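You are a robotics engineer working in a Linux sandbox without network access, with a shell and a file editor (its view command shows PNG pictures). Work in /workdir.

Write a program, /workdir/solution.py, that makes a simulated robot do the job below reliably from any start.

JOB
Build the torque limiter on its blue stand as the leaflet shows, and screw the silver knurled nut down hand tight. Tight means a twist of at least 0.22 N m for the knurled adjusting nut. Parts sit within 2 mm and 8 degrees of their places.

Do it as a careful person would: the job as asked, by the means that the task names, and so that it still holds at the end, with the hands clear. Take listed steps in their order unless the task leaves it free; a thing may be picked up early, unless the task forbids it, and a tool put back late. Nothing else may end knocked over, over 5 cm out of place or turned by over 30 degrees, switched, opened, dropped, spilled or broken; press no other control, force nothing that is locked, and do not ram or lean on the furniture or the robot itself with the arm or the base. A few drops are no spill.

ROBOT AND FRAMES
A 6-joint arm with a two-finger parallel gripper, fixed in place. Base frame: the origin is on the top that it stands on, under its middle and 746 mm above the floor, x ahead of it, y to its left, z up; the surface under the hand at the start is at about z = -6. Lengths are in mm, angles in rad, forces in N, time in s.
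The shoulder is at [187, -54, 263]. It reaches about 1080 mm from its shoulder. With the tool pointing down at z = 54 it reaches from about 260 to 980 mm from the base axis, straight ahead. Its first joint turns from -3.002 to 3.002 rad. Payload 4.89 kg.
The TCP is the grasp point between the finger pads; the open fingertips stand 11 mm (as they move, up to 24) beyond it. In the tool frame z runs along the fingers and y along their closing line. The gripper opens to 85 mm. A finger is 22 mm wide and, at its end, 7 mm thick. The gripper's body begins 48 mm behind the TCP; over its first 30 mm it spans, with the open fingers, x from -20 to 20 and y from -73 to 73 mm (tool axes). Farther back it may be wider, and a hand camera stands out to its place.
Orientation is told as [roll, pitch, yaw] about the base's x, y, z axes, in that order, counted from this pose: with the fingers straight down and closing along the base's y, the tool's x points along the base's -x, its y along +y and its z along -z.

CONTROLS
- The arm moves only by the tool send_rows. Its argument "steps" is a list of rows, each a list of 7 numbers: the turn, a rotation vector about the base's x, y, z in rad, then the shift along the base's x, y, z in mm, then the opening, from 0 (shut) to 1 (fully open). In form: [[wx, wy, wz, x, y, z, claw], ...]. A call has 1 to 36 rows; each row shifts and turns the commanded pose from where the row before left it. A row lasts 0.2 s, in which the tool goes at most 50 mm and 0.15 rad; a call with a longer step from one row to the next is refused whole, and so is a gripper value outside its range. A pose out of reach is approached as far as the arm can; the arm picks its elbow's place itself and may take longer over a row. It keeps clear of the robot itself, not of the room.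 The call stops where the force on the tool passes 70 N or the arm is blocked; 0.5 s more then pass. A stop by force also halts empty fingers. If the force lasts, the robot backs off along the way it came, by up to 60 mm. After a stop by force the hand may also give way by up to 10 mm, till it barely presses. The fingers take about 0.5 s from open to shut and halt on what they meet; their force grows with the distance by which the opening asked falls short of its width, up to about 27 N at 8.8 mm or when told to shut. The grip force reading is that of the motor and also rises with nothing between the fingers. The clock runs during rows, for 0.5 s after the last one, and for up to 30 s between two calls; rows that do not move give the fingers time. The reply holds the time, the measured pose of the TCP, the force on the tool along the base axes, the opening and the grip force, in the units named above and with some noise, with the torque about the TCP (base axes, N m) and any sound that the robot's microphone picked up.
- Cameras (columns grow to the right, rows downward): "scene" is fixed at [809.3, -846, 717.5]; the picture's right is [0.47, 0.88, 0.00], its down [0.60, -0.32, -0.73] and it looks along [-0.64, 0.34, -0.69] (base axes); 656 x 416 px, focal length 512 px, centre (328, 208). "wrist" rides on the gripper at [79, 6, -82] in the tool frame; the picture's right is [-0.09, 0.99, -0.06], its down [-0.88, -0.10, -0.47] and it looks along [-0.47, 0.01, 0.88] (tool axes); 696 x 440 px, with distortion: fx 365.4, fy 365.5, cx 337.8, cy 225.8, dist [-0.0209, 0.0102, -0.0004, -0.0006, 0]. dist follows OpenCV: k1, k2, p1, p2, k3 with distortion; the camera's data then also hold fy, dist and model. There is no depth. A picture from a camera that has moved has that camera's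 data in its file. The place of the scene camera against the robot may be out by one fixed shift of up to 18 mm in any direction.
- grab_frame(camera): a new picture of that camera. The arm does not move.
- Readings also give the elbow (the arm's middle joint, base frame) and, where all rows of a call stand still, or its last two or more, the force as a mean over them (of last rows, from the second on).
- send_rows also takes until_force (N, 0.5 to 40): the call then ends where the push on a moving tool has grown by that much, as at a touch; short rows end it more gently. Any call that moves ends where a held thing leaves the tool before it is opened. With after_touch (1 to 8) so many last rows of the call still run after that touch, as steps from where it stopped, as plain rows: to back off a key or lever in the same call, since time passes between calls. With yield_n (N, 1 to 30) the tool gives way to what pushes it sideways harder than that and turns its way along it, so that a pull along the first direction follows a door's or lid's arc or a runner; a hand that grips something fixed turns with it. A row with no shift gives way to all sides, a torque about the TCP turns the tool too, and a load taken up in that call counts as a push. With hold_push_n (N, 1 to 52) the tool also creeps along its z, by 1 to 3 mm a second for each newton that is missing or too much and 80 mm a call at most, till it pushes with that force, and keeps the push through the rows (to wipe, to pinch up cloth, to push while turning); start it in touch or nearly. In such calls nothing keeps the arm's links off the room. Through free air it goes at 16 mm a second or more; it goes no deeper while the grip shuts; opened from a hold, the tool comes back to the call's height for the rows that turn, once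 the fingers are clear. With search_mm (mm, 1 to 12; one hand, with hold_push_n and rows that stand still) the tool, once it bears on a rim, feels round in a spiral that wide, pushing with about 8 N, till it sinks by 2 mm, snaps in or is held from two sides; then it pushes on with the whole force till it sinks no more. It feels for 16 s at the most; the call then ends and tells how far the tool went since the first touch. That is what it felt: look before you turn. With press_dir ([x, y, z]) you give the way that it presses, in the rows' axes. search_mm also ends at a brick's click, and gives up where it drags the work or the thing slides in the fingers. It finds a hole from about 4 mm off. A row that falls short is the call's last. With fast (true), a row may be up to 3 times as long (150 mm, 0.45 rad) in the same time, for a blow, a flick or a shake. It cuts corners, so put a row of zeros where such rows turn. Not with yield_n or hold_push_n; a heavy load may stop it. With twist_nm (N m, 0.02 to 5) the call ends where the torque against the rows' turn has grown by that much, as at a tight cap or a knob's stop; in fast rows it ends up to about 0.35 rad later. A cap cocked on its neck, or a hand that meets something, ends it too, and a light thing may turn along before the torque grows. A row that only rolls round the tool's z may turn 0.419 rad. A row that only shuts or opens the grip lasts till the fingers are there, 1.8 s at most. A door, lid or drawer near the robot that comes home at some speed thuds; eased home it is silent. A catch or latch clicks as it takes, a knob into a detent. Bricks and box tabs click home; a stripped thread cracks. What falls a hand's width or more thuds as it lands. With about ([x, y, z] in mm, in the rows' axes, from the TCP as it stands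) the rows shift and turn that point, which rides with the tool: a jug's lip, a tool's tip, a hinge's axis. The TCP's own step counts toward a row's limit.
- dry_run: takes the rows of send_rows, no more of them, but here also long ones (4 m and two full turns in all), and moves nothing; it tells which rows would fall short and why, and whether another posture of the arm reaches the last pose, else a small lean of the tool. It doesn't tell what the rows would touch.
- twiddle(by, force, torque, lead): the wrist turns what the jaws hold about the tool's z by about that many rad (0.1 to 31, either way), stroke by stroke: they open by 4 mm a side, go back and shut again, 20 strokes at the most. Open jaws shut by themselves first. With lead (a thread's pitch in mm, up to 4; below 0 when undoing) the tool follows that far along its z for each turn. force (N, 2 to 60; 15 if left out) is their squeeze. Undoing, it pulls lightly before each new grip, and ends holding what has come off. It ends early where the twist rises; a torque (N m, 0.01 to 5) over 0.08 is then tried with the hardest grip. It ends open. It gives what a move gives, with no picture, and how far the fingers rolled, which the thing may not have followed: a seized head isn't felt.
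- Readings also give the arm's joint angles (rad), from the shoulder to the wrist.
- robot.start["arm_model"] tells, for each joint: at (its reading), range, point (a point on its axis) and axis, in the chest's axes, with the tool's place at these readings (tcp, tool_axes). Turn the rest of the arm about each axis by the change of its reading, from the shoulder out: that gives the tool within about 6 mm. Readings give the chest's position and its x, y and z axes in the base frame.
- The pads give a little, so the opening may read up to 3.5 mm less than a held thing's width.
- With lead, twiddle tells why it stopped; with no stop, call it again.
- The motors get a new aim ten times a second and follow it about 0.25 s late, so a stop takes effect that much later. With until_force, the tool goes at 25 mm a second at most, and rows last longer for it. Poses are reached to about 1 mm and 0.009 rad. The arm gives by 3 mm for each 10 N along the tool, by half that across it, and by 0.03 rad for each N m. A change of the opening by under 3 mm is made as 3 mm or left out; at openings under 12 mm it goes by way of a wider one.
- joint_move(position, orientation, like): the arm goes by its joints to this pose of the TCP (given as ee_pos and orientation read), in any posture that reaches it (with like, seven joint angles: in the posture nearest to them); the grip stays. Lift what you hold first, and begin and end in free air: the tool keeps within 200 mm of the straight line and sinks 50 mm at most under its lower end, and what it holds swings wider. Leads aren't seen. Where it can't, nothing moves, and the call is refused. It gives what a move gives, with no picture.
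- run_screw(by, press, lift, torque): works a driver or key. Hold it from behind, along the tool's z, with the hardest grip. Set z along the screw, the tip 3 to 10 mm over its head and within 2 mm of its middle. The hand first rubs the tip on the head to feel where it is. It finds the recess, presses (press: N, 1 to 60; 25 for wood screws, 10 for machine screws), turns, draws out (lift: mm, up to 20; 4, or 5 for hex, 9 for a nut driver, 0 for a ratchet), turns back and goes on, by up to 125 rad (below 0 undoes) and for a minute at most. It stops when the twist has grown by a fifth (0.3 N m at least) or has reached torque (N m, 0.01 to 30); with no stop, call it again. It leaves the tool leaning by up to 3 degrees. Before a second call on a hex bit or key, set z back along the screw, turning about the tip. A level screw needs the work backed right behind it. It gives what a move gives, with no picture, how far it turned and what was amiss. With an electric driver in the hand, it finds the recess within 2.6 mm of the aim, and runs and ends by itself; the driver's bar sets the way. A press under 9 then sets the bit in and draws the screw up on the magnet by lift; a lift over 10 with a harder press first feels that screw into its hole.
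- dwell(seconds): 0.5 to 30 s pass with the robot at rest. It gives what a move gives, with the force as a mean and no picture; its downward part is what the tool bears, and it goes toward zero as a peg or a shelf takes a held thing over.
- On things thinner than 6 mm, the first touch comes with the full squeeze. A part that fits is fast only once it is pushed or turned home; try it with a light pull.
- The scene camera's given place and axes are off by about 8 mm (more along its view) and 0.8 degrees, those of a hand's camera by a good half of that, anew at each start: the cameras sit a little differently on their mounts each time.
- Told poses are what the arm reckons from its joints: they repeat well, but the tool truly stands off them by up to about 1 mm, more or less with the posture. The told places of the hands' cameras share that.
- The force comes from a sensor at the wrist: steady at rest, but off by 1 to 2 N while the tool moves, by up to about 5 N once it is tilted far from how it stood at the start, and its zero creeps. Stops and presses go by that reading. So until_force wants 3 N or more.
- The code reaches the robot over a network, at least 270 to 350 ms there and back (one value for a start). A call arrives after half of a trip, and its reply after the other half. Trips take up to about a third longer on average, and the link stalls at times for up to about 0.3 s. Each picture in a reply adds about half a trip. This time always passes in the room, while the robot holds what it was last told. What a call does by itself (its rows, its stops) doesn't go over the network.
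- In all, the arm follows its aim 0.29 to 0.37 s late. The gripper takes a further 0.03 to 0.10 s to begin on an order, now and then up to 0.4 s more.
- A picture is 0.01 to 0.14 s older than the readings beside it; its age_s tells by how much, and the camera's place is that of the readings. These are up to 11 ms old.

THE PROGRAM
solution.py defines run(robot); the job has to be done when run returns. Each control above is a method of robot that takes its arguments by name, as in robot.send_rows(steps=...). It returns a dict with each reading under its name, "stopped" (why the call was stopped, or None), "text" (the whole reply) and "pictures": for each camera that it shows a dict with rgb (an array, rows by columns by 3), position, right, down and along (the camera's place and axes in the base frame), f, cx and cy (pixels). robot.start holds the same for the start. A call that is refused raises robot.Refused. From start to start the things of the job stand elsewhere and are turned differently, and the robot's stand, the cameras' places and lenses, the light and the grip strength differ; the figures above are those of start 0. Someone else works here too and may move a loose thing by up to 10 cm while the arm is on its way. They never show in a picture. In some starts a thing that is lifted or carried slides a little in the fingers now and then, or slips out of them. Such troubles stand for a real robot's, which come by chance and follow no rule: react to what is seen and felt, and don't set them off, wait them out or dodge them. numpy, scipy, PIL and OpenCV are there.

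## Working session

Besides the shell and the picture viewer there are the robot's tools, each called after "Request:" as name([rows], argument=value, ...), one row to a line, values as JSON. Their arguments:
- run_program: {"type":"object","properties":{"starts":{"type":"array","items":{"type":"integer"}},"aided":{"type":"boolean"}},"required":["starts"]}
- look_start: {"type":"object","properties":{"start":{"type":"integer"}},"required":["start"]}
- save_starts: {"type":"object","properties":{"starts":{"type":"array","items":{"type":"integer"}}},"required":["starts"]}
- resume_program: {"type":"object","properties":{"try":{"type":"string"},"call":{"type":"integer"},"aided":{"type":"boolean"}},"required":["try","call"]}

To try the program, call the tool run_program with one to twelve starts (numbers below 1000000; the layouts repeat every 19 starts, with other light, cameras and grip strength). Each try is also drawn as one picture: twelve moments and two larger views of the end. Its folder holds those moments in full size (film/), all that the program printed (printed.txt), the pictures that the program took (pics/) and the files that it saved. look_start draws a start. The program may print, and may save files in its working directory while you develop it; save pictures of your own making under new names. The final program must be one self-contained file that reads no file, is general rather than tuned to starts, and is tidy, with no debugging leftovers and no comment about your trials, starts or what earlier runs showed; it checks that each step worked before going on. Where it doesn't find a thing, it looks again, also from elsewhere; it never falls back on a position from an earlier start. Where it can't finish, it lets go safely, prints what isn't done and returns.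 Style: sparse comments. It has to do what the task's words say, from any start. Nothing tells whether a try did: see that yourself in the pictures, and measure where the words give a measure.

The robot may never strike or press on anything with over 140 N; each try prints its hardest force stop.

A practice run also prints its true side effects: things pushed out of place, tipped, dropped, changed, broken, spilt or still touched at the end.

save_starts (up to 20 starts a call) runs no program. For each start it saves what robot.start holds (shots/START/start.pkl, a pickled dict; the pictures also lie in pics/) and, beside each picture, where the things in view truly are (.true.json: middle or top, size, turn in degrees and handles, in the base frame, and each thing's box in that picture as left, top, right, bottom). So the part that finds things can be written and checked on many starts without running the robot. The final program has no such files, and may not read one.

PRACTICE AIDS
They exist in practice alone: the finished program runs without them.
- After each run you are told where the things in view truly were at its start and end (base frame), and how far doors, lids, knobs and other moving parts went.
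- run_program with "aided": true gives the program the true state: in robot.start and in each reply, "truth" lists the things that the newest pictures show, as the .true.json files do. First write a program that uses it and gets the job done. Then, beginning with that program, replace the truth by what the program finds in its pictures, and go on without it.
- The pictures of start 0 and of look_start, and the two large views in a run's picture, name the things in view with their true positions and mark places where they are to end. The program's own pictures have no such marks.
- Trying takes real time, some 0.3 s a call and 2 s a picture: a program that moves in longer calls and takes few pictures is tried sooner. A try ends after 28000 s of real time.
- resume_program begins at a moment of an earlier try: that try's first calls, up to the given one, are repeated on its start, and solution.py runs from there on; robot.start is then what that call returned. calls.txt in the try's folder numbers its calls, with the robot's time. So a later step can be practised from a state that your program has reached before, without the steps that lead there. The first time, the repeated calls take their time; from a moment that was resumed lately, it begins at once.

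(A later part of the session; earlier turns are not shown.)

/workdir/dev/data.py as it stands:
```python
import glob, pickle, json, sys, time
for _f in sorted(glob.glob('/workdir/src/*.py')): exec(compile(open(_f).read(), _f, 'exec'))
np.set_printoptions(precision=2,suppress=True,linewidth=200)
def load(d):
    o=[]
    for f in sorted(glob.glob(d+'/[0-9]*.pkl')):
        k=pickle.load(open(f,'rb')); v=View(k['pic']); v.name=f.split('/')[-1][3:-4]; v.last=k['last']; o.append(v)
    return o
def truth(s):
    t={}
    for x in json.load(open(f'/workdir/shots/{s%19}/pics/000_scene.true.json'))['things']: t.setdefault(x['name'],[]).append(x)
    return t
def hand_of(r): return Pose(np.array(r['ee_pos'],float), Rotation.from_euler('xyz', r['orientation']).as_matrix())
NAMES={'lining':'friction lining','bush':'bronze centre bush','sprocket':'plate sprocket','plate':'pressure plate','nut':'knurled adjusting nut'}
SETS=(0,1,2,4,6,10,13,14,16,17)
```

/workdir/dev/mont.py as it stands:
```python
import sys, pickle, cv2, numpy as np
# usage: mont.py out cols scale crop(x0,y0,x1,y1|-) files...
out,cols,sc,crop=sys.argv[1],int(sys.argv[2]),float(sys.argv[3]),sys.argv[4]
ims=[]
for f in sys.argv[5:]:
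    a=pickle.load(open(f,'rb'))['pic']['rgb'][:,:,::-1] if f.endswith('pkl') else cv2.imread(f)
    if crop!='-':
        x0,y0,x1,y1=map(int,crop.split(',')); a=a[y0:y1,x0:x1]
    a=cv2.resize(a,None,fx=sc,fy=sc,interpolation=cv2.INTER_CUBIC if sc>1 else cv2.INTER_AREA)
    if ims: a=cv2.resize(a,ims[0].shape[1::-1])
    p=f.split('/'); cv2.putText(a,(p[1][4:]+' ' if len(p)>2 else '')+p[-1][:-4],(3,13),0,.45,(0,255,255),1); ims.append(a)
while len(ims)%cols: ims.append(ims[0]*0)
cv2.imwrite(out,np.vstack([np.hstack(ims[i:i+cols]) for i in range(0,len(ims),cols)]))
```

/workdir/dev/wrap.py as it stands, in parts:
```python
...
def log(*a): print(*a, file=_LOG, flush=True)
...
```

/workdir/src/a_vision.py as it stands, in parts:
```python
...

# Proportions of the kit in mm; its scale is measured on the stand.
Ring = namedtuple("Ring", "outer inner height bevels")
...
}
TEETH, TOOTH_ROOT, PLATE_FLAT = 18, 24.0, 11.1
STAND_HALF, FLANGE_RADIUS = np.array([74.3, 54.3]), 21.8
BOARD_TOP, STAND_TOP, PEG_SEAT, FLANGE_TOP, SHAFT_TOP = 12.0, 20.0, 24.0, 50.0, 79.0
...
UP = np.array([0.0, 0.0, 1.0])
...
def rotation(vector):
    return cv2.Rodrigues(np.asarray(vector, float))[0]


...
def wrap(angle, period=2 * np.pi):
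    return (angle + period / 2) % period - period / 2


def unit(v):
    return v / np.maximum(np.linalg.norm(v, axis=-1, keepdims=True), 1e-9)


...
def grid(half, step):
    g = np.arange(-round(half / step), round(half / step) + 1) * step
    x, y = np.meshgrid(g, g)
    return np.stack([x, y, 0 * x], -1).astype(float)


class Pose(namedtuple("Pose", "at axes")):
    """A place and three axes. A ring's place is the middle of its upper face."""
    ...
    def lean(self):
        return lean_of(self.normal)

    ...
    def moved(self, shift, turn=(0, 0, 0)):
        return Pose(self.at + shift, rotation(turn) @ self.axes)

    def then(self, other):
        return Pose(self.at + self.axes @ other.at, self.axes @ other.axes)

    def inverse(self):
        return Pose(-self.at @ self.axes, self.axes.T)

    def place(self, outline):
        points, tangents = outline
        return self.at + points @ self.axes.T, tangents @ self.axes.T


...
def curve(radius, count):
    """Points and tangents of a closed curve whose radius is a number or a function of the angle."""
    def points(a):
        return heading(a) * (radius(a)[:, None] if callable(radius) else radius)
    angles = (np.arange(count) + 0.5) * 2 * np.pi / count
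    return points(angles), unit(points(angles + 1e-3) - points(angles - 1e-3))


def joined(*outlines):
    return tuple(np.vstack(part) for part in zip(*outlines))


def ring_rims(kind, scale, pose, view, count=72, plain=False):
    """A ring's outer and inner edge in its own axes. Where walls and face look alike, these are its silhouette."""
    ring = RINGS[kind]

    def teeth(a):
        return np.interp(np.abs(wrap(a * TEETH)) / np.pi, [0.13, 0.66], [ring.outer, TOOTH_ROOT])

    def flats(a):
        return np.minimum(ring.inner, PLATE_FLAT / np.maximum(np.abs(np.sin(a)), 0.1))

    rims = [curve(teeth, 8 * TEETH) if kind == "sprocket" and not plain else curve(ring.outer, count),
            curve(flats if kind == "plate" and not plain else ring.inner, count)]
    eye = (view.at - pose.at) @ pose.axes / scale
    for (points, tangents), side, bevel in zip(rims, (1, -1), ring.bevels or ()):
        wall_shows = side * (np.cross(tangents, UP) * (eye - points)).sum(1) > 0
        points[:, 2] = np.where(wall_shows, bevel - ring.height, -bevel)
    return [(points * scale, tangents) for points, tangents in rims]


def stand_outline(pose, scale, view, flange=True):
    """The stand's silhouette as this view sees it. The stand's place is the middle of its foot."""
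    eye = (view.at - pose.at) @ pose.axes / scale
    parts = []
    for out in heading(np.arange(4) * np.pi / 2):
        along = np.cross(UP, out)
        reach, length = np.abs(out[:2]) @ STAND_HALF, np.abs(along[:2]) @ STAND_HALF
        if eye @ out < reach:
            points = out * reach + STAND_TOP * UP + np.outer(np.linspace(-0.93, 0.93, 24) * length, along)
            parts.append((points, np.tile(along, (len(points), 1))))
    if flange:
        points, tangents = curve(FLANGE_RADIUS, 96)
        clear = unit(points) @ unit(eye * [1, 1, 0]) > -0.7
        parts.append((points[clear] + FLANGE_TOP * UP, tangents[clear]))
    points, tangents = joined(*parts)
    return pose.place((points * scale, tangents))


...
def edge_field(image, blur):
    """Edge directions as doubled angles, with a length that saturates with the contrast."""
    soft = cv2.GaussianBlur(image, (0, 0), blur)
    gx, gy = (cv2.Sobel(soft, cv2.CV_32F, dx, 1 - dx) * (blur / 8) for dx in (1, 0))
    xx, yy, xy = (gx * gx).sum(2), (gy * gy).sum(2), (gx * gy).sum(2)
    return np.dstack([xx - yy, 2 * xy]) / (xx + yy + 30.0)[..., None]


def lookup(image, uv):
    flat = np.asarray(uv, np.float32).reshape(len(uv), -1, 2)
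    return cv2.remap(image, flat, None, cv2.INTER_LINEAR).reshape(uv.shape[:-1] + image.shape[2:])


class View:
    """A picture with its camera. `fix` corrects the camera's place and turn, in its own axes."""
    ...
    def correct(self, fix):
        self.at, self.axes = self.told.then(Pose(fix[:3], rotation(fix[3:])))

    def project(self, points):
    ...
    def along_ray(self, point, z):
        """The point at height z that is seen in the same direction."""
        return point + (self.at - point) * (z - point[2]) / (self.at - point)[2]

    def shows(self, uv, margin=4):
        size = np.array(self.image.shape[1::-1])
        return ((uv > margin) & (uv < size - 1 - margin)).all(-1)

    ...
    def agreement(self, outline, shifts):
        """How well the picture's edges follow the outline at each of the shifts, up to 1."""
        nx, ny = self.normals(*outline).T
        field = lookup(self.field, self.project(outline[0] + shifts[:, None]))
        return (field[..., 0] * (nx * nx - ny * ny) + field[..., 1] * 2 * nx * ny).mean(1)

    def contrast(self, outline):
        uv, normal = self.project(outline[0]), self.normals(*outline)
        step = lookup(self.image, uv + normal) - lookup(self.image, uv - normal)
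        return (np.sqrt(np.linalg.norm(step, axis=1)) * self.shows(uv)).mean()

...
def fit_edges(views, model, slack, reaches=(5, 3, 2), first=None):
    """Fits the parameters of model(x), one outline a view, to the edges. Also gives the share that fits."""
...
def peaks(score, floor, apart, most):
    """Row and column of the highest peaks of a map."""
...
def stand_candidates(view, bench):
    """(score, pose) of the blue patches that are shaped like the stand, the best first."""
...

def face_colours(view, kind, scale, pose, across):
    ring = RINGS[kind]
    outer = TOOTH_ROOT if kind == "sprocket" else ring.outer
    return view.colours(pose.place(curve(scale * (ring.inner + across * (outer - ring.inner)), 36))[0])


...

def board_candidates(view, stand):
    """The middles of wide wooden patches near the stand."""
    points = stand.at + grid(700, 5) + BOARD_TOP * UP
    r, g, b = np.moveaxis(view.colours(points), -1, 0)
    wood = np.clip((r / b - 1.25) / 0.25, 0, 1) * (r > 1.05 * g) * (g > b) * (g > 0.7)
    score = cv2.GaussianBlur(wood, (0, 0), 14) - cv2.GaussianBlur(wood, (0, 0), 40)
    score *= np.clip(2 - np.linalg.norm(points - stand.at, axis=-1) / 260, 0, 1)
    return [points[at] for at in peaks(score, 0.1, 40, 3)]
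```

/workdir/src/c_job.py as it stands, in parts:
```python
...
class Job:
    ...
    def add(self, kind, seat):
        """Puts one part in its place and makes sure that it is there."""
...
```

```bash
cd /workdir; python3 dev/sum.py 009 | sed "s/'stopped in row//g; s/the force on the tool passed its limit at//g; s/the held thing left the tool; the comman/SLIP/g; s/'something is in the way beside the/WAY/g"; for s in 97 99 100 111; do grep -B2 -m1 "passed its" runs/009_start$s/log.txt | cut -c1-200; done
```

```text
100 L5 cal0.94,0.95 | lin i !!inspect: 12:   i 87 h96(0.2 -0.5 1.3 p-0) L3.2 E0.4 | bus i 79 h95(-0.7 -0.5 2.0 p-0) L1.9 E-0.3 | spr i 89 h72(-0.5 -0.6 2.0 p0) L1.9 E0.0 | lin i !!inspect: 12:   i !!inspect: 12:   i !!inspect: 12:   i !!inspect: 12:   i !!inspect: 12:   i !!inspect: 12:   !!add:"the lining couldn't be put in place") 328s
101 L6 cal1.03,0.99 | lin i 81 h93(-0.6 -0.5 0.3 p-0) L2.8 E0.1 | bus i 85 h93(-0.9 -0.4 0.9 p0) L3.7 E-0.3 | spr i 89 h71(-0.3 -0.4 0.9 p0) L0.7 E0.3 | lin i 90 h95(0.0 -0.4 0.4 p-0) L1.8 E0.0 | pla i 93 !!check_stand: 3: SLIPded i 89 h88(-0.8 -0.3 2.0 p-6) L2.9 E0.1 | nut i 99 h78(-0.2 -0.5 0.1 p-0) L5.9 E0.3 590s
105 L10 cal0.92,0.98 | lin i 89 h92(-0.2 0.2 0.2 p-0) L1.9 E0.1 | bus i i 70 T13 h90(-1.6 0.2 -1.6 p-10) L21.9 E-0.5 | spr i 83 h75(-1.2 0.4 1.1 p0) L6.3 E-0.1 | lin i 88 h91(-0.4 0.2 0.0 p-1) L2.9 E-0.0 | pla i 86 T10 !!pick: 28: SLIPde i 79 h79(-0.4 0.1 1.0 p3) L2.5 E-0.1 | nut i 98 h84(-0.2 0.2 -0.2 p-0) L5.6 E0.3 648s
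107 L12 cal0.96,0.98 | lin i 89 h93(-0.9 0.2 -0.1 p-0) L23.3 E25.6 !!add:'not seated') 87s
108 L13 cal1.07,0.94 | lin i 90 h84(-0.5 0.5 -0.1 p-1) L1.8 E-0.2 | bus i 88 T12 !!close_on: 3: SLIPded i 85 T39 !!pick:WAY bush') i 83 T39 h74(1.8 0.1 -4.5 p19) L23.9 E21.4 !!add:'not seated') 205s
109 L14 cal1.05,0.99 | lin i 86 T8 h94(-0.1 -0.0 -0.3 p-5) L-1.5 E0.0 | bus i 83 T11 !!close_on:"the bush isn't between the fingers") i 84 h93(0.0 0.0 1.1 p0) L25.0 E-0.4 | spr i 88 h75(-0.5 0.0 0.9 p0) L1.3 E0.1 | lin i 80 h93(-0.2 0.0 0.6 p-1) L3.5 E0.2 | pla i 85 h85(0.1 -0.0 0.4 p-1) L2.4 E0.0 | nut i 100 T15 h68(0.6 -0.0 -0.1 p-8) L5.6 E-0.1 587s
110 L15 cal1.00,0.94 | lin i 92 h88(0.5 -0.0 0.7 p-0) L1.2 E-0.1 | bus i 87 T11 h83(-0.7 -0.0 -1.3 p-7) L0.3 E-0.7 | spr i 91 h82(-1.0 0.0 1.2 p0) L5.8 E-0.0 | lin i 85 h87(-0.7 0.0 0.4 p-0) L2.8 E0.1 | pla i 90 T10 h82(-1.2 -0.1 -0.6 p-6) L13.1 E-0.2 | nut i 99 !!check_stand: 3: SLIPded i 99 !!check_stand: 3: SLIPded i 99 h87(0.4 0.0 0.1 p-0) L4.7 E-0.2 608s
111 L16 cal1.05,0.96 | lin i !!inspect: 14:   i !!inspect: 13:   i !!inspect: 13:   i !!inspect: 13:   i !!inspect: 13:   i !!inspect: 13:   !!add:"the lining couldn't be put in place") 117s
113 L18 cal1.00,0.98 | lin i 79 h92(-0.3 0.0 -0.3 p-0) L1.1 E-0.0 | bus i 88 h92(-0.9 -0.0 1.0 p0) L24.1 E-0.5 | spr i 92 h78(-0.3 0.0 0.4 p0) L5.2 E-0.2 | lin i 87 h93(-0.1 0.0 -0.7 p-1) L2.7 E-0.1 | pla i 92 h86(-0.1 -0.0 -0.2 p-0) L-0.8 E-0.1 | nut i 99 h62(0.5 0.0 -1.3 p2) L5.0 E-0.1 574s
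96 L1 cal1.07,0.97 | lin i 81 h94(0.2 -0.0 0.1 p-1) L1.2 E0.2 | bus i 77 !!check_stand: 5: SLIPded i 95 T15 !!pick:WAY bush') i 89 T9 !!pick:WAY bush') i 87 T10 !!pick:WAY bush') i 88 T10 !!pick:WAY bush') i 89 T10 !!pick:WAY bush') !!add:"the bush couldn't be put in place") 230s
97 L2 cal1.04,0.98 | lin i !!inspect: 14:   i !!inspect: 13:   i 87 T6 !!close_on:"the lining isn't between the fingers") i !!inspect: 15:   i 81 h95(0.0 -0.1 0.4 p-1) L2.6 E0.3 | bus i 79 h91(-0.3 -0.1 -0.4 p0) L0.9 E-0.2 | spr i 89 h76(-0.2 -0.1 5.8 p-0) L1.5 E0.2 | lin i !!inspect: 14:   i !!inspect: 13:   i !!inspect: 13:   i !!inspect: 13:   i !!inspect: 13:   i !!inspect: 13:   !!add:"the lining couldn't be put in place") 365s
99 L4 cal1.06,0.95 | lin i !!inspect: 14:   i 87 h97(-0.2 0.3 0.0 p-1) L1.6 E-0.1 | bus i !!inspect: 14:   i !!inspect: 14:   i !!inspect: 14:   i !!inspect: 14:   i !!inspect: 14:   i i !!inspect: 17:   !!add:"the bush couldn't be put in place") 192s
< fit_lying_ring [V9] lining = [0.34, P([ 555.  -239.6   21.9] y-20.1 l[0. 0.])]
> inspect  lining V9 P([ 931.3 -132.9    8.6] y-2.3 l[-27.5 -15.5]) #24
     . 25 send [414.9 232.    0. ]  t 49.7 [827.3, -97.3, 308.8] [0.026, -0.016, -0.142] F [-2.1, -3.2, 0.4] [0.28, -0.16, 0.04] o 83.2 stopped in row 14: the force on the tool passed its limit at 114
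< fit_lying_ring [V9] lining = [0.37, P([1105.3 -653.    29.6] y0.0 l[0. 0.])]
> inspect  lining V9 P([ 566.7 -702.9   29.8] y-0.1 l[9.1 1.6]) #24
     . 25 send [-203.8 -425.     0.1]  t 48.1 [524.0, -686.5, 316.5] [-0.023, -0.014, -0.939] F [0.1, 0.0, 0.4] [0.02, 0.0, -0.02] o 80.8 stopped in row 14: the force on the tool passed its limit at 8
< fit_lying_ring [V9] lining = [0.40, P([628.   35.9  11. ] y-20.4 l[0. 0.])]
> inspect  lining V9 P([828.1 251.3  28.2] y-0.3 l[-16.2 -14.9]) #23
     . 24 send [144.9 392.7   0.1]  t 45.3 [763.0, 260.1, 312.3] [0.014, -0.003, 0.305] F [0.1, -0.4, -0.3] [0.06, 0.0, 0.0] o 80.4 stopped in row 12: the force on the tool passed its limit at 82 N (t
< fit_lying_ring [V9] lining = [0.00, P([ 636.1 -178.9    1.4] y-5.5 l[0. 0.])]
> inspect  lining V9 P([936.1 -90.5  33.3] y-0.6 l[-13.3  -7.6]) #24
     . 25 send [387.1 276.5   0.1]  t 49.1 [869.7, -52.7, 316.3] [0.014, -0.017, -0.087] F [-4.0, -2.9, 2.1] [0.3, -0.17, 0.24] o 78.3 stopped in row 14: the force on the tool passed its limit at 108 
```

View /workdir/runs/009_start111/film.png

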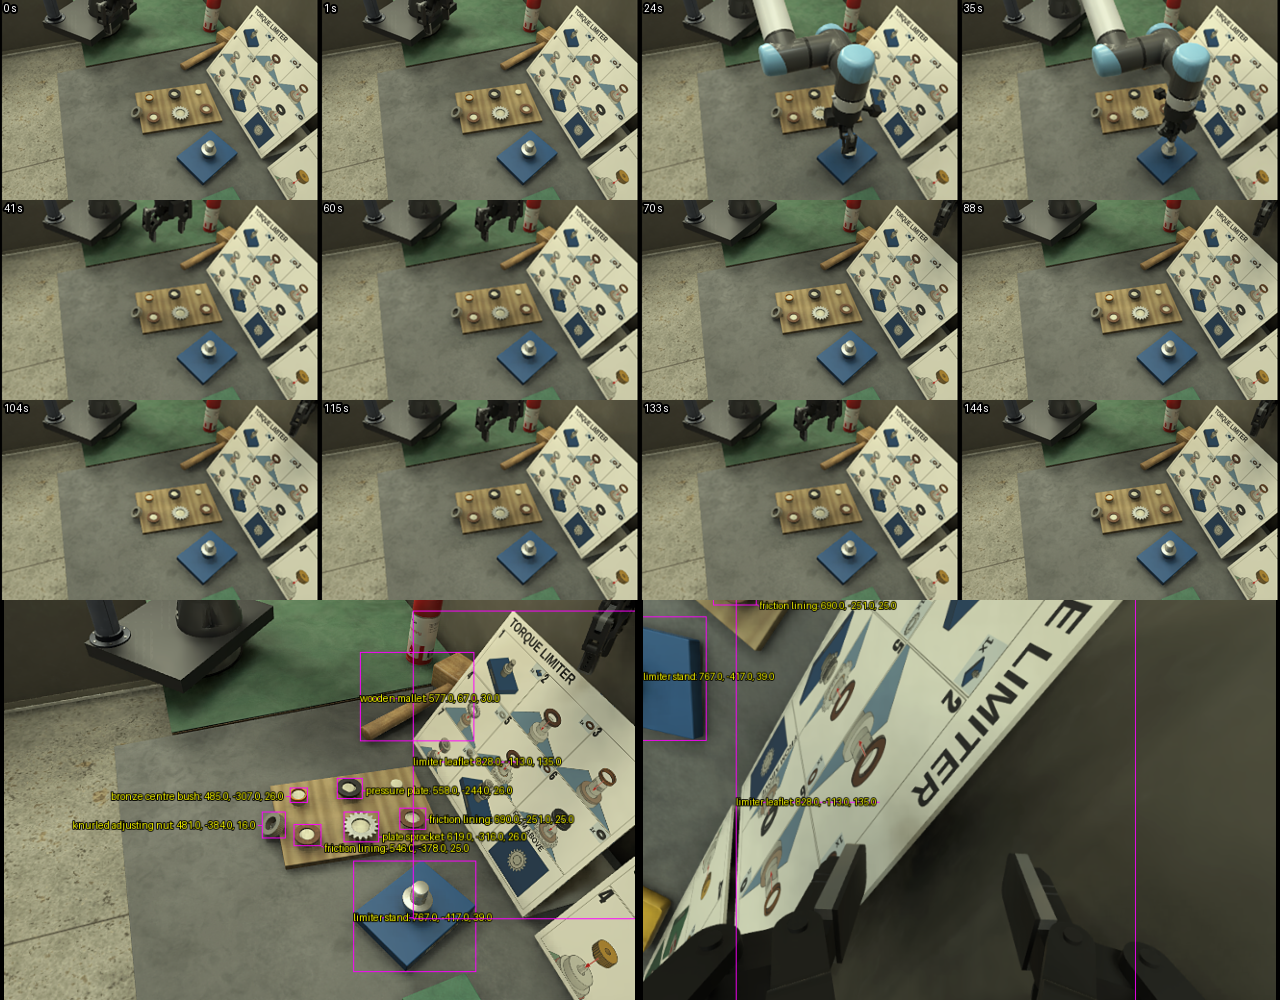

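```bash
cd /workdir && c() { cut -c1-210 | sed "s/{'until_force': \([0-9]*\)}/u\1/; s/stopped in row \([0-9]*\): the force on the tool ch.*/STOP/"; }; echo 96; grep -A8 "^< plan_grasp" runs/009_start96/log.txt | tail -9 | c; grep "fit_lying" runs/009_start96/log.txt | tail -2; grep "calibrate" runs/009_start96/log.txt; echo 107; awk '/^> put_on/,0' runs/009_start107/log.txt | c;  grep -A4 "calibrate" runs/009_start107/log.txt | c; ls runs/009_start96/*.pkl | tail -3; ls runs/009_start108/*.pkl | tail -12 | xargs -n1 basename | tr '\n' ' '; ls runs/009_start107/film
```

```text
96
< plan_grasp = P([ 646.8 -238.7   22.3] y42.0 l[ 1.8 -4.6])
     . 155 send [-27.1  36.2   0. ]  t 279.7 [641.6, -241.8, 138.8] [-0.028, -0.077, 0.737] F [-0.8, -0.2, 0.3] [0.03, -0.12, -0.01] o 44.9  
     . 156 send [ -0.1   0.3 -46.3]  t 281.3 [641.1, -241.3, 92.4] [-0.028, -0.077, 0.733] F [-0.6, 0.8, 0.0] [-0.11, -0.08, 0.0] o 44.9  
     . 157 send [  3.8   1.6 -47.9] u8 t 284.2 [645.5, -239.6, 44.2] [-0.028, -0.077, 0.735] F [-0.4, 0.4, 0.1] [-0.07, -0.07, -0.01] o 44.9  
     . 158 send [-0.3  0.1  0. ] u20 t 285.4 [645.5, -239.6, 44.2] [-0.028, -0.077, 0.735] F [-0.9, 0.5, 0.4] [-0.08, -0.13, -0.01] o 44.9  
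     . 159 send [-0.3  0.1  0. ] u20 t 286.6 [644.6, -239.6, 44.1] [-0.028, -0.077, 0.735] F [-0.6, 0.4, 0.0] [-0.07, -0.08, -0.01] o 44.9  
     . 160 send [0.3 0.1 0. ] u20 t 287.7 [644.6, -239.6, 44.1] [-0.028, -0.077, 0.735] F [-0.5, 0.8, 0.2] [-0.11, -0.08, -0.01] o 44.9  
     . 161 send [0.3 0.1 0. ] u20 t 288.9 [645.4, -239.1, 44.0] [-0.028, -0.077, 0.735] F [-0.7, 0.6, 0.2] [-0.08, -0.1, -0.01] o 44.9  
     . 162 send [  1.7   0.7 -21.7] u5 t 290.7 [645.7, -239.1, 41.0] [-0.026, -0.077, 0.735] F [0.1, 0.4, 1.6] [0.0, -0.01, -0.01] o 44.9 STOP
< fit_lying_ring [V35, V36] bush = [0.97, P([ 649.1 -238.6    2.2] y-0.0 l[0. 0.])]
< fit_lying_ring [V37, V36] bush = [0.89, P([ 647.9 -238.2    4.9] y4.1 l[ 3.7 -9.1])]
< calibrate [V3, V4, V5, V6, V7] [P([ 543.8 -223.1   21.5] y47.5 l[0. 0.]), P([ 543.2 -222.2   14.9] y47.5 l[0. 0.]), P([ 543.4 -232.5    9.7] y47.2 l[0. 0.]), P([ 545.7 -223.2    9.4] y47.6 l[0. 0.]), P([ 554.1 -229.7   10.2] y47.1 l[0. 0.])] = [[-4.95  0.35  0.18 -0.    0.   -0.01], P([ 548.2 -229.6   -3. ] y47.8 l[0. 0.]), 1.07, 0.97]
107
> put_on  lining 50.00 P([ -0.8   0.2 -15.9] y18.0 l[ 0. -0.]) #43
     . 44 send [  0.5  -0.5 -21.1]  t 79.9 [472.3, -107.1, 102.9] [-0.003, 0.0, -0.257] F [-0.1, -0.7, -0.2] [0.1, -0.03, 0.0] o 42.0  
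     . 45 send [ -0.1  -0.1 -10. ] u8 t 81.7 [472.4, -107.3, 93.3] [-0.003, 0.0, -0.255] F [0.0, 0.1, 0.2] [-0.01, -0.01, 0.0] o 42.0  
     . 46 send [-0.3  0.   0. ] u20 t 82.9 [472.3, -107.2, 93.3] [-0.003, 0.0, -0.255] F [-0.3, 0.4, 0.2] [-0.06, -0.04, -0.01] o 42.0  
     . 47 send [  0.    0.  -33.1] u5 t 86.2 [471.7, -107.1, 84.3] [-0.003, 0.0, -0.255] F [0.0, -0.4, -0.2] [0.06, -0.01, 0.0] o 42.0 STOP
     . 48 send [0. 0. 0.]  t 88.0 [471.7, -107.1, 84.5] [-0.003, 0.0, -0.255] F [-0.3, -0.3, -0.2] [0.04, -0.05, 0.0] o 52.4  
< put_on = 23.27
> excess  lining 50.00 23.27 #48
     . 49 send [ 0.  0. 12.]  t 89.2 [471.5, -107.2, 96.6] [-0.003, 0.0, -0.255] F [0.1, -0.1, -0.6] [0.04, 0.02, 0.0] o 52.4  
     . 50 send [-0.3  0.4 -0.1]  t 90.6 [471.5, -107.2, 96.6] [-0.003, 0.0, -0.255] F [0.2, -0.2, -0.3] [0.05, 0.02, -0.01] o 52.4  
     . 51 send [0. 0. 0.]  t 92.4 [471.5, -107.2, 96.6] [-0.003, 0.0, -0.255] F [0.1, -0.3, -0.2] [0.07, 0.02, -0.01] o 26.4  
     . 52 send [-0.2  0.2  0. ] u20 t 93.6 [471.5, -107.2, 96.6] [-0.003, 0.0, -0.255] F [0.3, 0.0, 0.1] [0.02, 0.04, 0.0] o 26.4  
     . 53 send [-0.2  0.2  0. ] u20 t 94.8 [471.0, -106.2, 96.7] [-0.003, 0.0, -0.255] F [0.3, -0.5, -0.4] [0.08, 0.03, -0.01] o 26.4  
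     . 54 send [ 0.2 -0.5  0. ] u20 t 96.1 [471.5, -107.3, 96.3] [-0.003, 0.0, -0.255] F [0.2, -0.2, -0.3] [0.03, 0.03, -0.02] o 26.4  
     . 55 send [-0.2  0.3  0. ] u20 t 97.2 [470.9, -106.3, 96.3] [-0.003, 0.0, -0.255] F [-0.3, 0.0, -0.5] [0.02, -0.03, -0.03] o 26.4  
     . 56 send [  0.    0.  -30.7] u4 t 98.8 [471.2, -106.3, 95.0] [-0.003, 0.0, -0.255] F [0.1, -0.5, 1.0] [0.08, 0.0, -0.01] o 26.4 STOP
     . 57 send [ 0.  0. -2.] u30 t 100.7 [471.1, -106.3, 94.7] [-0.003, 0.002, -0.255] F [-0.8, 0.2, 5.5] [0.08, 0.13, -0.01] o 26.4  
< excess = 25.64
! add Trouble('not seated')
> withdraw  #57
     . 58 send [ 0.   0.  91.2]  t 102.4 [470.9, -106.5, 184.5] [-0.003, 0.0, -0.255] F [0.2, -0.3, -0.1] [0.05, 0.02, -0.02] o 26.4  
real time 86.72867035865784
< calibrate [V3, V4, V5, V6, V7] [P([ 472.4 -107.8  -25.3] y139.6 l[0. 0.]), P([ 472.5 -108.2  -21.2] y139.5 l[0. 0.]), P([ 472.  -107.6  -17.1] y139.6 l[0. 0.]), P([ 471.5 -107.5  -17.1] y139.4 l[0. 0.]), P([ 
     . 16 send [ 24.   29.5 -13. ]  t 29.6 [471.5, -107.7, 110.5] [-0.005, -0.004, -0.257] F [-0.3, -0.1, 0.3] [0.02, -0.06, -0.01] o 0.0  
     . 17 send [  0.    0.  -34.3] u4 t 33.4 [471.6, -107.3, 93.3] [-0.005, -0.004, -0.258] F [0.4, -0.7, 0.6] [0.11, 0.02, 0.0] o 0.0 STOP
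     . 18 send [ 0.  0. -2.] u30 t 35.3 [471.2, -107.5, 93.3] [-0.005, -0.002, -0.258] F [-0.9, 0.4, 6.0] [0.07, 0.13, -0.01] o 0.0  
     . 19 send [-0.1  0.3 26.9]  t 36.6 [471.0, -107.2, 117.7] [0.0, 0.0, -0.258] F [0.4, -0.2, -0.1] [0.04, 0.04, -0.01] o 0.0  
runs/009_start96/035_findbush.pkl
runs/009_start96/036_inspectbush.pkl
runs/009_start96/037_inspectbush.pkl
017_inspectbush.pkl 018_scene.pkl 019_findbush.pkl 020_inspectbush.pkl 021_inspectbush.pkl 022_scene.pkl 023_findbush.pkl 024_findbush.pkl 025_inspectbush.pkl 026_inspectbush.pkl 027_check_stand.pkl 028_carrybush.pkl 00_0s.png
01_1s.png
02_7s.png
03_24s.png
04_35s.png
05_43s.png
06_49s.png
07_62s.png
08_74s.png
09_86s.png
10_92s.png
11_103s.png
```

```bash
cd /workdir && ls runs/009_start107 | tr '\n' ' '; python3 -c "
import cv2
a=cv2.imread('runs/009_start107/film.png')[600:,640:]; cv2.imwrite('dev/a.png',cv2.resize(a,(696,440)))
a=cv2.imread('runs/009_start108/film.png')[600:,640:]; cv2.imwrite('dev/b.png',cv2.resize(a,(696,440)))"; python3 dev/mont.py dev/m.png 3 1.5 160,40,520,300 runs/009_start96/037*.pkl runs/009_start108/017*.pkl runs/009_start108/021*.pkl runs/009_start108/028*.pkl dev/a.png dev/b.png; c() { cut -c1-210 | sed "s/{'until_force': \([0-9]*\)}/u\1/; s/stopped in row \([0-9]*\): the force on the tool ch.*/STOP/"; }; grep -B7 -m1 "left the tool" runs/009_start108/log.txt | c;  grep -B4 -m1 "left the tool" runs/009_start105/log.txt | c; grep -B3 "left the tool; the commanded pose is n " runs/009_start110/log.txt | c
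```

```text
000_.pkl 001_scene.pkl 002_scene.pkl 003_spot_stand.pkl 004_measure_stand.pkl 005_measure_stand.pkl 006_measure_stand.pkl 007_measure_stand.pkl 008_scene.pkl 009_findlining.pkl 010_inspectlining.pkl 011_inspectlining.pkl 012_check_stand.pkl 013_carrylining.pkl calls.txt film film.png held014.pk log.txt pics printed.txt solution.py      . 68 send [-22.3  29.2   0. ]  t 128.3 [795.7, -3.4, 138.4] [0.0, 0.096, 0.407] F [-0.3, -0.2, -0.2] [0.04, -0.05, -0.01] o 44.5  
     . 69 send [ -0.    0.1 -20.7]  t 129.7 [796.0, -2.5, 117.9] [0.002, 0.099, 0.405] F [-0.4, -0.5, 0.0] [0.05, -0.05, 0.02] o 44.5  
     . 70 send [ -4.6  -2.1 -47.7] u8 t 132.8 [791.2, -5.8, 70.4] [0.002, 0.099, 0.405] F [-0.4, 0.4, -0.1] [-0.06, -0.05, 0.02] o 44.5  
     . 71 send [-0.   0.5  0. ] u20 t 134.0 [791.1, -4.2, 70.4] [0.002, 0.099, 0.405] F [-0.3, -0.1, -0.2] [0.01, -0.03, 0.01] o 44.5  
     . 72 send [ 0.  -0.6  0. ] u20 t 135.2 [791.1, -5.4, 70.6] [0.002, 0.098, 0.405] F [-0.6, -0.1, -0.4] [-0.01, -0.06, 0.01] o 44.9  
     . 73 send [ -2.1  -0.9 -22.2] u5 t 138.7 [788.8, -6.2, 48.0] [0.002, 0.1, 0.405] F [-0.2, -0.6, 0.2] [0.07, -0.03, 0.01] o 44.5  
> close_on  bush #73
     . 74 send [0. 0. 0.]  t 140.3 [788.7, -6.3, 49.2] [0.003, 0.1, 0.405] F [-0.1, -0.1, 0.6] [0.05, -0.03, 0.01] o 18.9 stopped in row 3: the held thing left the tool; the commanded pose is  
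     . 187 send [ -4.2  -0.  -47.8] u8 t 339.7 [754.8, -54.0, 65.3] [0.004, 0.089, 0.025] F [0.1, 0.6, 0.6] [-0.06, 0.0, 0.01] o 52.0  
     . 188 send [ -1.9  -0.  -21.3] u5 t 342.9 [753.0, -55.0, 44.6] [0.004, 0.089, 0.025] F [-0.1, -0.5, 0.2] [0.08, -0.04, -0.03] o 52.0  
> close_on  plate #188
     . 189 send [0. 0. 0.]  t 344.6 [753.0, -54.6, 44.8] [-0.01, 0.091, 0.024] F [0.4, -0.8, 0.0] [-0.02, 0.06, -0.01] o 40.4  
     . 190 send [0. 0. 8.]  t 350.9 [753.1, -54.1, 50.9] [-0.004, 0.087, 0.061] F [0.0, -1.1, 1.8] [0.06, 0.01, 0.01] o 26.0 stopped in row 28: the held thing left the tool; the commanded pose is 
```

View /workdir/dev/m.png

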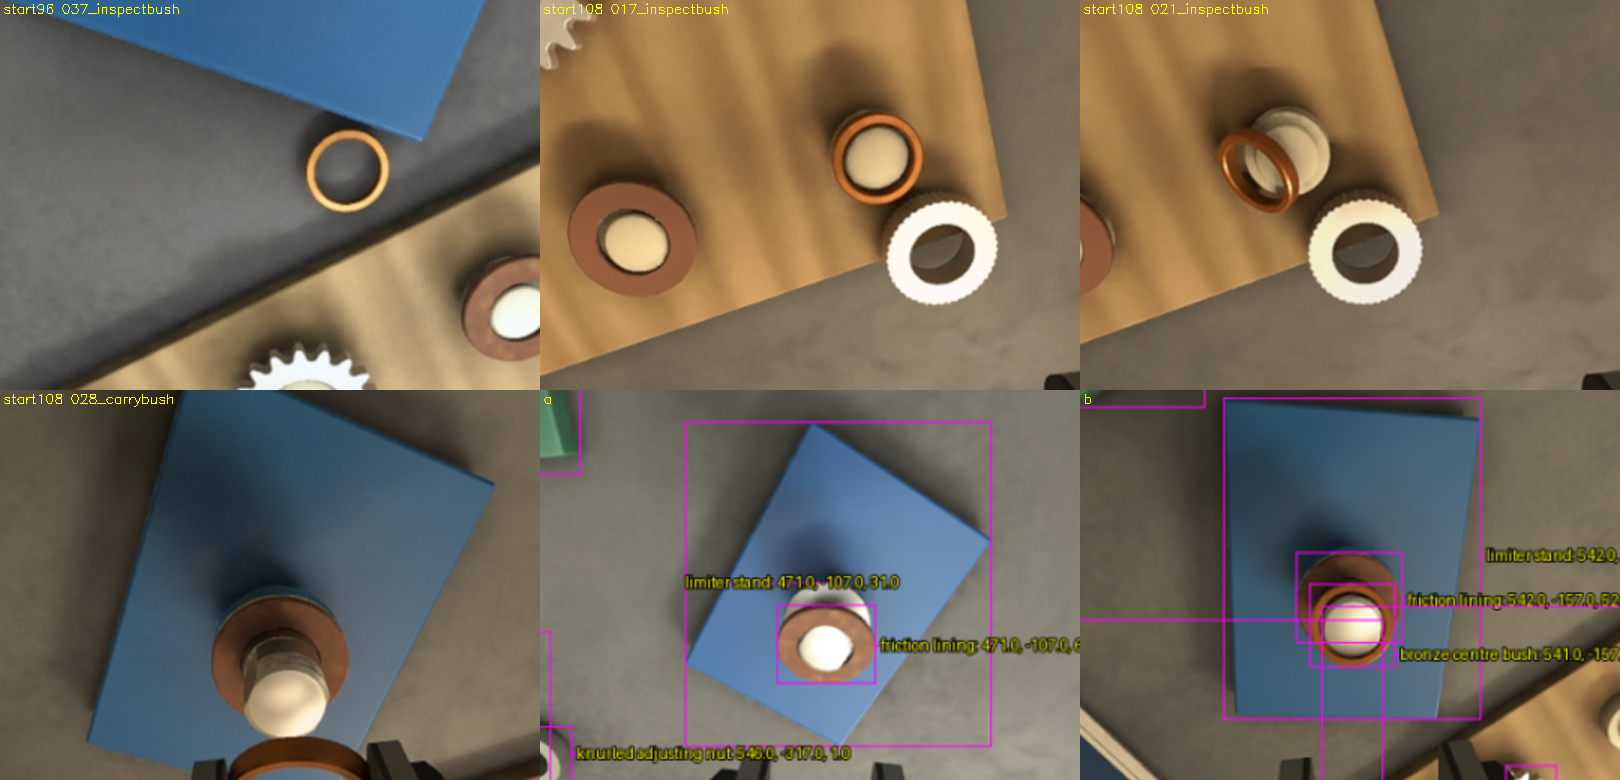

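```bash
cd /workdir && python3 - <<'EOF'
p='src/a_vision.py'; s=open(p).read()
a=s.index("# Proportions of the kit"); b=s.index("TEETH, TOOTH_ROOT")
s=s[:a]+'''# Proportions of the kit in mm; its scale is measured on the stand. Rings: outer and inner radius, height, bevel.
RING_SIZES = {
    "lining": (21.9, 12.4, 4.0, 0.45),
    "bush": (15.4, 12.3, 5.8, 0.7),
    "sprocket": (29.6, 15.8, 6.0, 0.0),
    "plate": (21.9, 12.4, 6.0, 0.1),
    "nut": (20.9, 12.3, 16.0, 0.0),
}
'''+s[b:]
a=s.index("def ring_rims"); b=s.index("def stand_outline")
s=s[:a]+'''class Ring(namedtuple("Ring", "name scale outer inner height bevel walls", defaults=[0])):
    """A part's shape. `walls` tells how many of its walls, from the outside, can't be told from its face."""

    @staticmethod
    def of(name, scale):
        return Ring(name, scale, *(scale * size for size in RING_SIZES[name]))

    @property
    def width(self):
        return 2 * self.outer

    def looks(self):
        return [self._replace(walls=walls) for walls in range(3 if self.bevel else 1)]

    def drop(self, tilt):
        """How far its lowest point lies below the middle of its upper face."""
        return self.outer * np.sin(tilt) + self.height * np.cos(tilt)

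    def rims(self, pose, view, count=72, plain=False):
        """The outer and inner edge as this view sees them, in the ring's own axes."""
        def teeth(a):
            return np.interp(np.abs(wrap(a * TEETH)) / np.pi, [0.13, 0.66], [self.outer, TOOTH_ROOT * self.scale])

        def flats(a):
            return np.minimum(self.inner, PLATE_FLAT * self.scale / np.maximum(np.abs(np.sin(a)), 0.1))

        rims = [curve(teeth, 8 * TEETH) if self.name == "sprocket" and not plain else curve(self.outer, count),
                curve(flats if self.name == "plate" and not plain else self.inner, count)]
        eye = (view.at - pose.at) @ pose.axes
        for i, (points, tangents) in enumerate(rims):
            wall_shows = (-1) ** i * (np.cross(tangents, UP) * (eye - points)).sum(1) > 0
            points[:, 2] = np.where(wall_shows & (i < self.walls), self.bevel - self.height, -self.bevel)
        return rims


'''+s[b:]
a=s.index("def face_colours"); b=s.index("def board_candidates")
s=s[:a]+'''def face_colours(view, ring, pose, across):
    outer = TOOTH_ROOT * ring.scale if ring.name == "sprocket" else ring.outer
    return view.colours(pose.place(curve(ring.inner + across * (outer - ring.inner), 36))[0])


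def is_paper(colours):
    return colours.min(-1) > 1.25


def woodiness(colours):
    r, g, b = np.moveaxis(colours, -1, 0)
    return np.clip((r / b - 1.25) / 0.25, 0, 1) * (r > 1.05 * g) * (g > b) * (g > 0.6)


def looks_like(view, ring, pose, leeway=1.0):
    if is_paper(view.colours(pose.place(curve(ring.outer + 10, 36))[0])).mean() > 0.5:
        return False
    r, g, b = np.median(face_colours(view, ring, pose, 0.55), axis=0)
    if ring.name in ("lining", "bush"):
        return leeway * r > max(1.18 * g, 1.4 * b)
    if max(r / g, g / r) > 1.18 * leeway or max(r / b, b / r) > 1.4 * leeway ** 2:
        return False
    return g < 0.9 * leeway if ring.name == "plate" else g * leeway > 0.7


def stands_out(view, ring, pose):
    """How much of the ring's face is of one colour that ends at its rims, up to 1."""
    def tone(colours):
        return np.log(np.maximum(colours, 0.02)) @ np.array([[3, 0, 0], [-3, 2, 1], [0, -2, 0]])

    face = np.median(tone(face_colours(view, ring, pose, 0.55)), axis=0)
    shares = []
    for (points, _), across, side in zip(ring.rims(pose, view, 36, True), (0.72, 0.35), (1, -1)):
        beyond = pose.at + (points + 3 * side * unit(points * [1, 1, 0])) @ pose.axes.T
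        on, off = (np.linalg.norm(tone(colours) - face, axis=1)
                   for colours in (face_colours(view, ring, pose, across), view.colours(beyond)))
        shares.append(np.clip(2 * (off - on) / (off + on + 0.1), 0, 1).mean())
    return min(shares)


def ring_candidates(view, ring, bench):
    """Places where the view shows two ovals about one middle, of about this ring's size and colour."""
    step = 1.25
    points = view.along_ray(view.at + view.axes[:, 2], bench + PEG_SEAT * ring.scale) + grid(400, step)
    field = edge_field(lookup(view.image, view.project(points)), 0.8)
    shapes = [(size, 1, 0) for size in (0.92, 0.97, 1.02)]
    shapes += [(0.98, squash, a) for squash in (0.6, 0.8, 1.15) for a in np.arange(6) * np.pi / 6]
    best = np.zeros(field.shape[:2], np.float32)
    for size, squash, angle in shapes:
        warp = rotation(angle * UP) @ np.diag([squash, 1, 1]) * size / step
        scores = []
        for radius in (ring.inner - 0.6,) if ring.name == "sprocket" else (ring.inner - 0.6, ring.outer):
            spots, tangents = (part @ warp.T for part in curve(radius, 64))
            tx, ty, _ = unit(tangents).T
            kernel = np.zeros((61, 61, 2), np.float32)
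            column, row, _ = np.rint(spots + 30).astype(int).T
            np.add.at(kernel, (row, column), np.c_[ty * ty - tx * tx, -2 * tx * ty] / 64)
            scores.append(np.maximum(sum(cv2.filter2D(field[..., k], -1, kernel[..., k]) for k in (0, 1)), 0))
        best = np.maximum(best, np.sqrt(cv2.dilate(scores[0], np.ones((3, 3))) * scores[-1]))
    places = [points[at] for at in peaks(best, 0.33, 14, 40)]
    return [place for place in places if looks_like(view, ring, Pose.of(place), 1.1)][:7]


def best_yaw(views, ring, pose):
    """The pose, turned about its own axis so that the teeth or the flats match."""
    period = {"sprocket": 2 * np.pi / TEETH, "plate": np.pi}.get(ring.name)
    if period is None:
        return pose
    turned = [pose.moved(0, a * pose.normal) for a in np.arange(-period / 2, period / 2, 0.05)]
    return max(turned, key=lambda p: sum(view.contrast(p.place(joined(*ring.rims(p, view)))) for view in views))


Fit = namedtuple("Fit", "merit pose")


def ranked(fits):
    return sorted(fits, key=lambda fit: -fit.merit)


def refine_ring(views, ring, pose, slack):
    for reaches in ((5, 3), (2, 2)):
        start = best_yaw(views, ring, pose)
        outlines = [joined(*ring.rims(start, view)) for view in views]
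        x, share = fit_edges(views, lambda x: list(map(start.moved(x[:3], x[3:]).place, outlines)), slack, reaches)
        pose = start.moved(x[:3], x[3:])
    clear = np.mean([stands_out(view, ring, pose) for view in views])
    return Fit(np.sqrt(share * clear) * any(looks_like(view, ring, pose) for view in views), pose)


def fit_ring(views, ring, guesses, shifts, slack, tries=2):
    """The best fit of a ring near one of the guesses, with any of the shifts. Its merit goes up to 1."""
    fits = []
    for look in ring.looks():
        rough = []
        for guess in guesses:
            rims = [look.rims(guess, view, 28, True)[ring.name == "sprocket":] for view in views]
            score = sum(view.agreement(guess.place(joined(*rim)), shifts) for view, rim in zip(views, rims))
            rough.append(Fit(score.max(), guess.moved(shifts[score.argmax()])))
        fits += [refine_ring(views, look, pose, slack) for _, pose in ranked(rough)[:tries]]
    return ranked(fits)[0]


def over_stand(points, stand, scale, margin):
    return (np.abs((points - stand.at) @ stand.axes)[..., :2] < STAND_HALF * scale + margin).all(-1)


def fit_lying_ring(views, ring, stand, near):
    """Fits a ring that the first view shows in the direction of `near`: flat on a known level, or else leaning."""
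    shifts = grid(4, 0.8).reshape(-1, 3)

    def resting(level, lean=(0, 0, 0)):
        z = stand.at[2] + level * ring.scale + ring.drop(np.linalg.norm(lean))
        return Pose.of(views[0].along_ray(near, z), 0, lean)

    levels = (0, STAND_TOP) if over_stand(resting(STAND_TOP).at, stand, ring.scale, 5) else (0, BOARD_TOP, PEG_SEAT)
    flat = fit_ring(views, ring, [resting(level) for level in levels], shifts, [3, 3, 0, 0, 0, 0.1], 3)
    if flat.merit > 0.9:
        return flat
    leans = [lean for lean in grid(1.0, 0.2).reshape(-1, 3) if np.linalg.norm(lean) < 1.05]
    guesses = [resting(level, lean) for lean in leans for level in range(0, 32 if np.linalg.norm(lean) < 0.3 else 22, 4)]
    free = fit_ring(views, ring, guesses, shifts, [3, 3, 1, 0.1, 0.1, 0.1])
    rests = -6 < free.pose.at[2] - ring.drop(free.pose.tilt) - stand.at[2] < 36
    differs = free.pose.tilt > 0.25 or np.linalg.norm(free.pose.at - flat.pose.at) > 4
    return free if rests and free.merit > flat.merit + (0.05 if differs else 0.15) else flat


def fit_held_ring(views, ring, expected):
    """Fits a ring that may have slid or tipped between the fingers. Views and poses are in the hand's axes."""
    shifts = grid(11, 0.8).reshape(-1, 3)
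    shifts, slack = shifts[np.abs(shifts[:, 1]) < 1], [2, 0.5, 2, 0.01, 0.1, 0.1]
    guesses = [expected.moved(dz * UP, (0, pitch, 0)) for dz in (-6, -3, 0, 3) for pitch in np.linspace(-0.8, 0.8, 17)]
    still, slid = fit_ring(views, ring, [expected], shifts, slack), fit_ring(views, ring, guesses, shifts, slack, 5)
    return slid if slid.merit > still.merit + 0.05 else still


# ---------------------------------------------------------------- what is in the way

def obstacles(views, middle, stand, scale):
    """Points around `middle`, and how surely something stands there that is higher than it."""
    points = middle + grid(70, 1.0)
    matches = []
    for rise in np.arange(4, 34, 2.5):
        a, b = (edge_field(lookup(view.image, view.project(points + rise * UP)) / 2, 1.0) for view in views)
        matches.append((a * b).sum(-1))
    taken = np.clip(np.max(matches, 0) - 0.15, 0, 0.4) / 0.4
    level = (middle - stand.at)[2] / scale
    if level < STAND_TOP - 2:
        taken += 2 * over_stand(points, stand, scale, 2)
    if level < BOARD_TOP - 2:
        taken += np.min([woodiness(view.colours(points + (BOARD_TOP - level) * scale * UP)) for view in views], 0)
    taken += 2 * (np.linalg.norm((points - stand.at)[..., :2], axis=-1) < 30 * scale)
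    return points.reshape(-1, 3), taken.ravel()


def nearest_leaflet(views, point):
    """The nearest point of the bench, if any, that wide white paper covers in all the views that show it."""
    points = point + grid(300, 4)
    seen, denied = np.zeros((2, *points.shape[:2]), bool)
    for view in views:
        white = cv2.morphologyEx(is_paper(view.colours(points)).astype(np.uint8), cv2.MORPH_CLOSE, np.ones((3, 3)))
        _, labels, stats, _ = cv2.connectedComponentsWithStats(cv2.morphologyEx(white, cv2.MORPH_OPEN, np.ones((3, 3))))
        paper = (labels > 0) & (stats[labels, cv2.CC_STAT_AREA] > 300)
        seen |= paper
        denied |= view.shows(view.project(points), 30) & ~cv2.dilate(paper.astype(np.uint8), np.ones((9, 9))).astype(bool)
    paper = points[seen & ~denied]
    return paper[np.linalg.norm(paper - point, axis=1).argmin()] if len(paper) else None


'''+s[b:]
s=s.replace('''    r, g, b = np.moveaxis(view.colours(points), -1, 0)
    wood = np.clip((r / b - 1.25) / 0.25, 0, 1) * (r > 1.05 * g) * (g > b) * (g > 0.7)
''','''    wood = woodiness(view.colours(points))
''')
open(p,'w').write(s)
EOF
cat >> dev/data.py <<'EOF'
import re
def pk(d,n):
    k=pickle.load(open(glob.glob(f'{d}/{int(n):03d}_*.pkl')[0],'rb')); v=View(k['pic'],k['fix']); v.k=k; return v
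def nums(t): return [float(x) for x in re.findall(r'-?\d+\.?\d*',t)]
EOF
cat > dev/t8.py <<'EOF'
exec(open('dev/data.py').read())
from multiprocessing import Pool
cv2.setNumThreads(1)
def one(d):
    out=[]; L=open(d+'/log.txt').read().split('\n')
    for i,l in enumerate(L):
        if l.startswith('< fit_lying_ring'): last=l
        if l.startswith('< find ='):
            V=[pk(d,n) for n in re.findall(r'V(\d+)',last.split('=')[0])]; k=V[0].k; name=[n for n in RING_SIZES if n in last][0]
            ring=Ring.of(name,k['scale']); st=Pose(*k['stand']); m,p=fit_lying_ring(V,ring,st,np.array(nums(last.split('=')[-1])[1:4]))
        if l.startswith('> close_on'):
            x=nums(L[i+1].split(' t ')[1]); H=Pose(np.array(x[1:4]),Rotation.from_euler('xyz',x[4:7]).as_matrix()); held=H.inverse().then(p)
        if l.startswith('< fit_held_ring'):
            V=[pk(d,n) for n in re.findall(r'V(\d+)',l.split('=')[0])]
            for v in V: v.told=Pose(*v.k['mount']); v.correct(v.k['fix'])
            e=Pose.of(held.at*[1,0,1],held.yaw,held.lean*[0,1,0]); hm,q=fit_held_ring(V,ring,e)
            out.append((name,int(d.split('start')[1]),m,np.degrees(p.tilt),hm,*(q.at-e.at),np.degrees(q.lean[1]-e.lean[1])))
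    return out
D=sorted(sum([glob.glob(f'runs/{a}*') for a in sys.argv[1:]],[]))
R=sum(Pool(2).map(one,D),[])
for name in RING_SIZES:
    A=np.array([r[1:] for r in R if r[0]==name]); print(name,len(A),'median',np.median(A[:,1:],0),'sd',A[:,1:].std(0))
    for a in A:
        if a[1]<.8 or a[2]>0 or a[3]<.7 or np.abs(a[4:7]-np.median(A[:,4:7],0)).max()>1.2: print('    ',a)
EOF
time python3 dev/t8.py 008_start0 009; cat > dev/t9.py <<'EOF'
exec(open('dev/data.py').read())
print([[int(100*q) for q,p in stand_candidates(View(pickle.load(open(f'shots/{s}/start.pkl','rb'))['pictures']['scene']),-4)][:2] for s in range(39)])
EOF
python3 dev/t9.py
```

```text
lining 18 median [ 0.88  0.    0.93 -0.19  0.02  0.14 -0.58] sd [0.03 0.   0.03 0.46 0.28 0.52 0.21]
     [100.     0.86   0.     0.95  -0.01  -0.47   1.6   -0.42]
bush 9 median [ 0.84  0.    0.91 -0.84 -0.04  1.09  0.26] sd [ 0.08 12.74  0.06  0.84  0.29  1.15  4.16]
     [  0.     0.75  14.71   0.93  -2.63   0.36   1.33 -12.53]
     [105.     0.66   0.     0.89  -0.62   0.18  -1.23  -2.94]
     [108.     0.83  39.65   0.75  -2.75  -0.49   2.84   2.22]
     [97.    0.84  0.    0.91 -0.58 -0.05 -0.13  0.42]
sprocket 8 median [ 0.89  0.    0.73 -0.43  0.02  0.94  0.29] sd [0.03 0.   0.04 0.47 0.34 1.54 0.35]
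     [101.     0.89   0.     0.68  -0.3   -0.43   0.71   0.32]
     [97.    0.88  0.    0.73 -0.01 -0.07  5.2   0.37]
plate 6 median [ 0.88  0.    0.84 -0.42 -0.01  0.36 -0.75] sd [0.03 0.   0.03 0.34 0.2  1.02 2.58]
     [ 0.    0.87  0.    0.84 -0.68  0.34 -1.27 -0.91]
     [101.     0.89   0.     0.88  -0.89  -0.33   2.02  -5.77]
nut 6 median [ 0.99  0.    0.79  0.09  0.02 -0.1  -0.24] sd [0.01 5.58 0.09 0.43 0.27 0.57 0.93]
     [109.     1.    14.97   0.68   0.59  -0.03  -0.11  -0.62]
     [113.     0.99   0.     0.61   0.56   0.04  -1.27   2.14]
[[78, 41], [66, 42], [85, 46], [66], [71, 45], [77, 47], [85, 50], [76, 45], [74], [93, 41], [69], [85, 42], [78, 41], [63, 43], [88, 37], [72, 42], [82, 53], [85, 42], [90, 50], [83, 47], [63, 38], [74, 38], [87, 38], [78], [79, 35], [68], [86, 51], [83, 50], [74, 43], [62, 40], [78, 56], [86, 39], [58, 55], [83, 45], [77, 47], [80, 54], [84, 55], [93, 50], [82, 55]]
real	0m53.416s
user	1m44.771s
sys	0m0.295s
```

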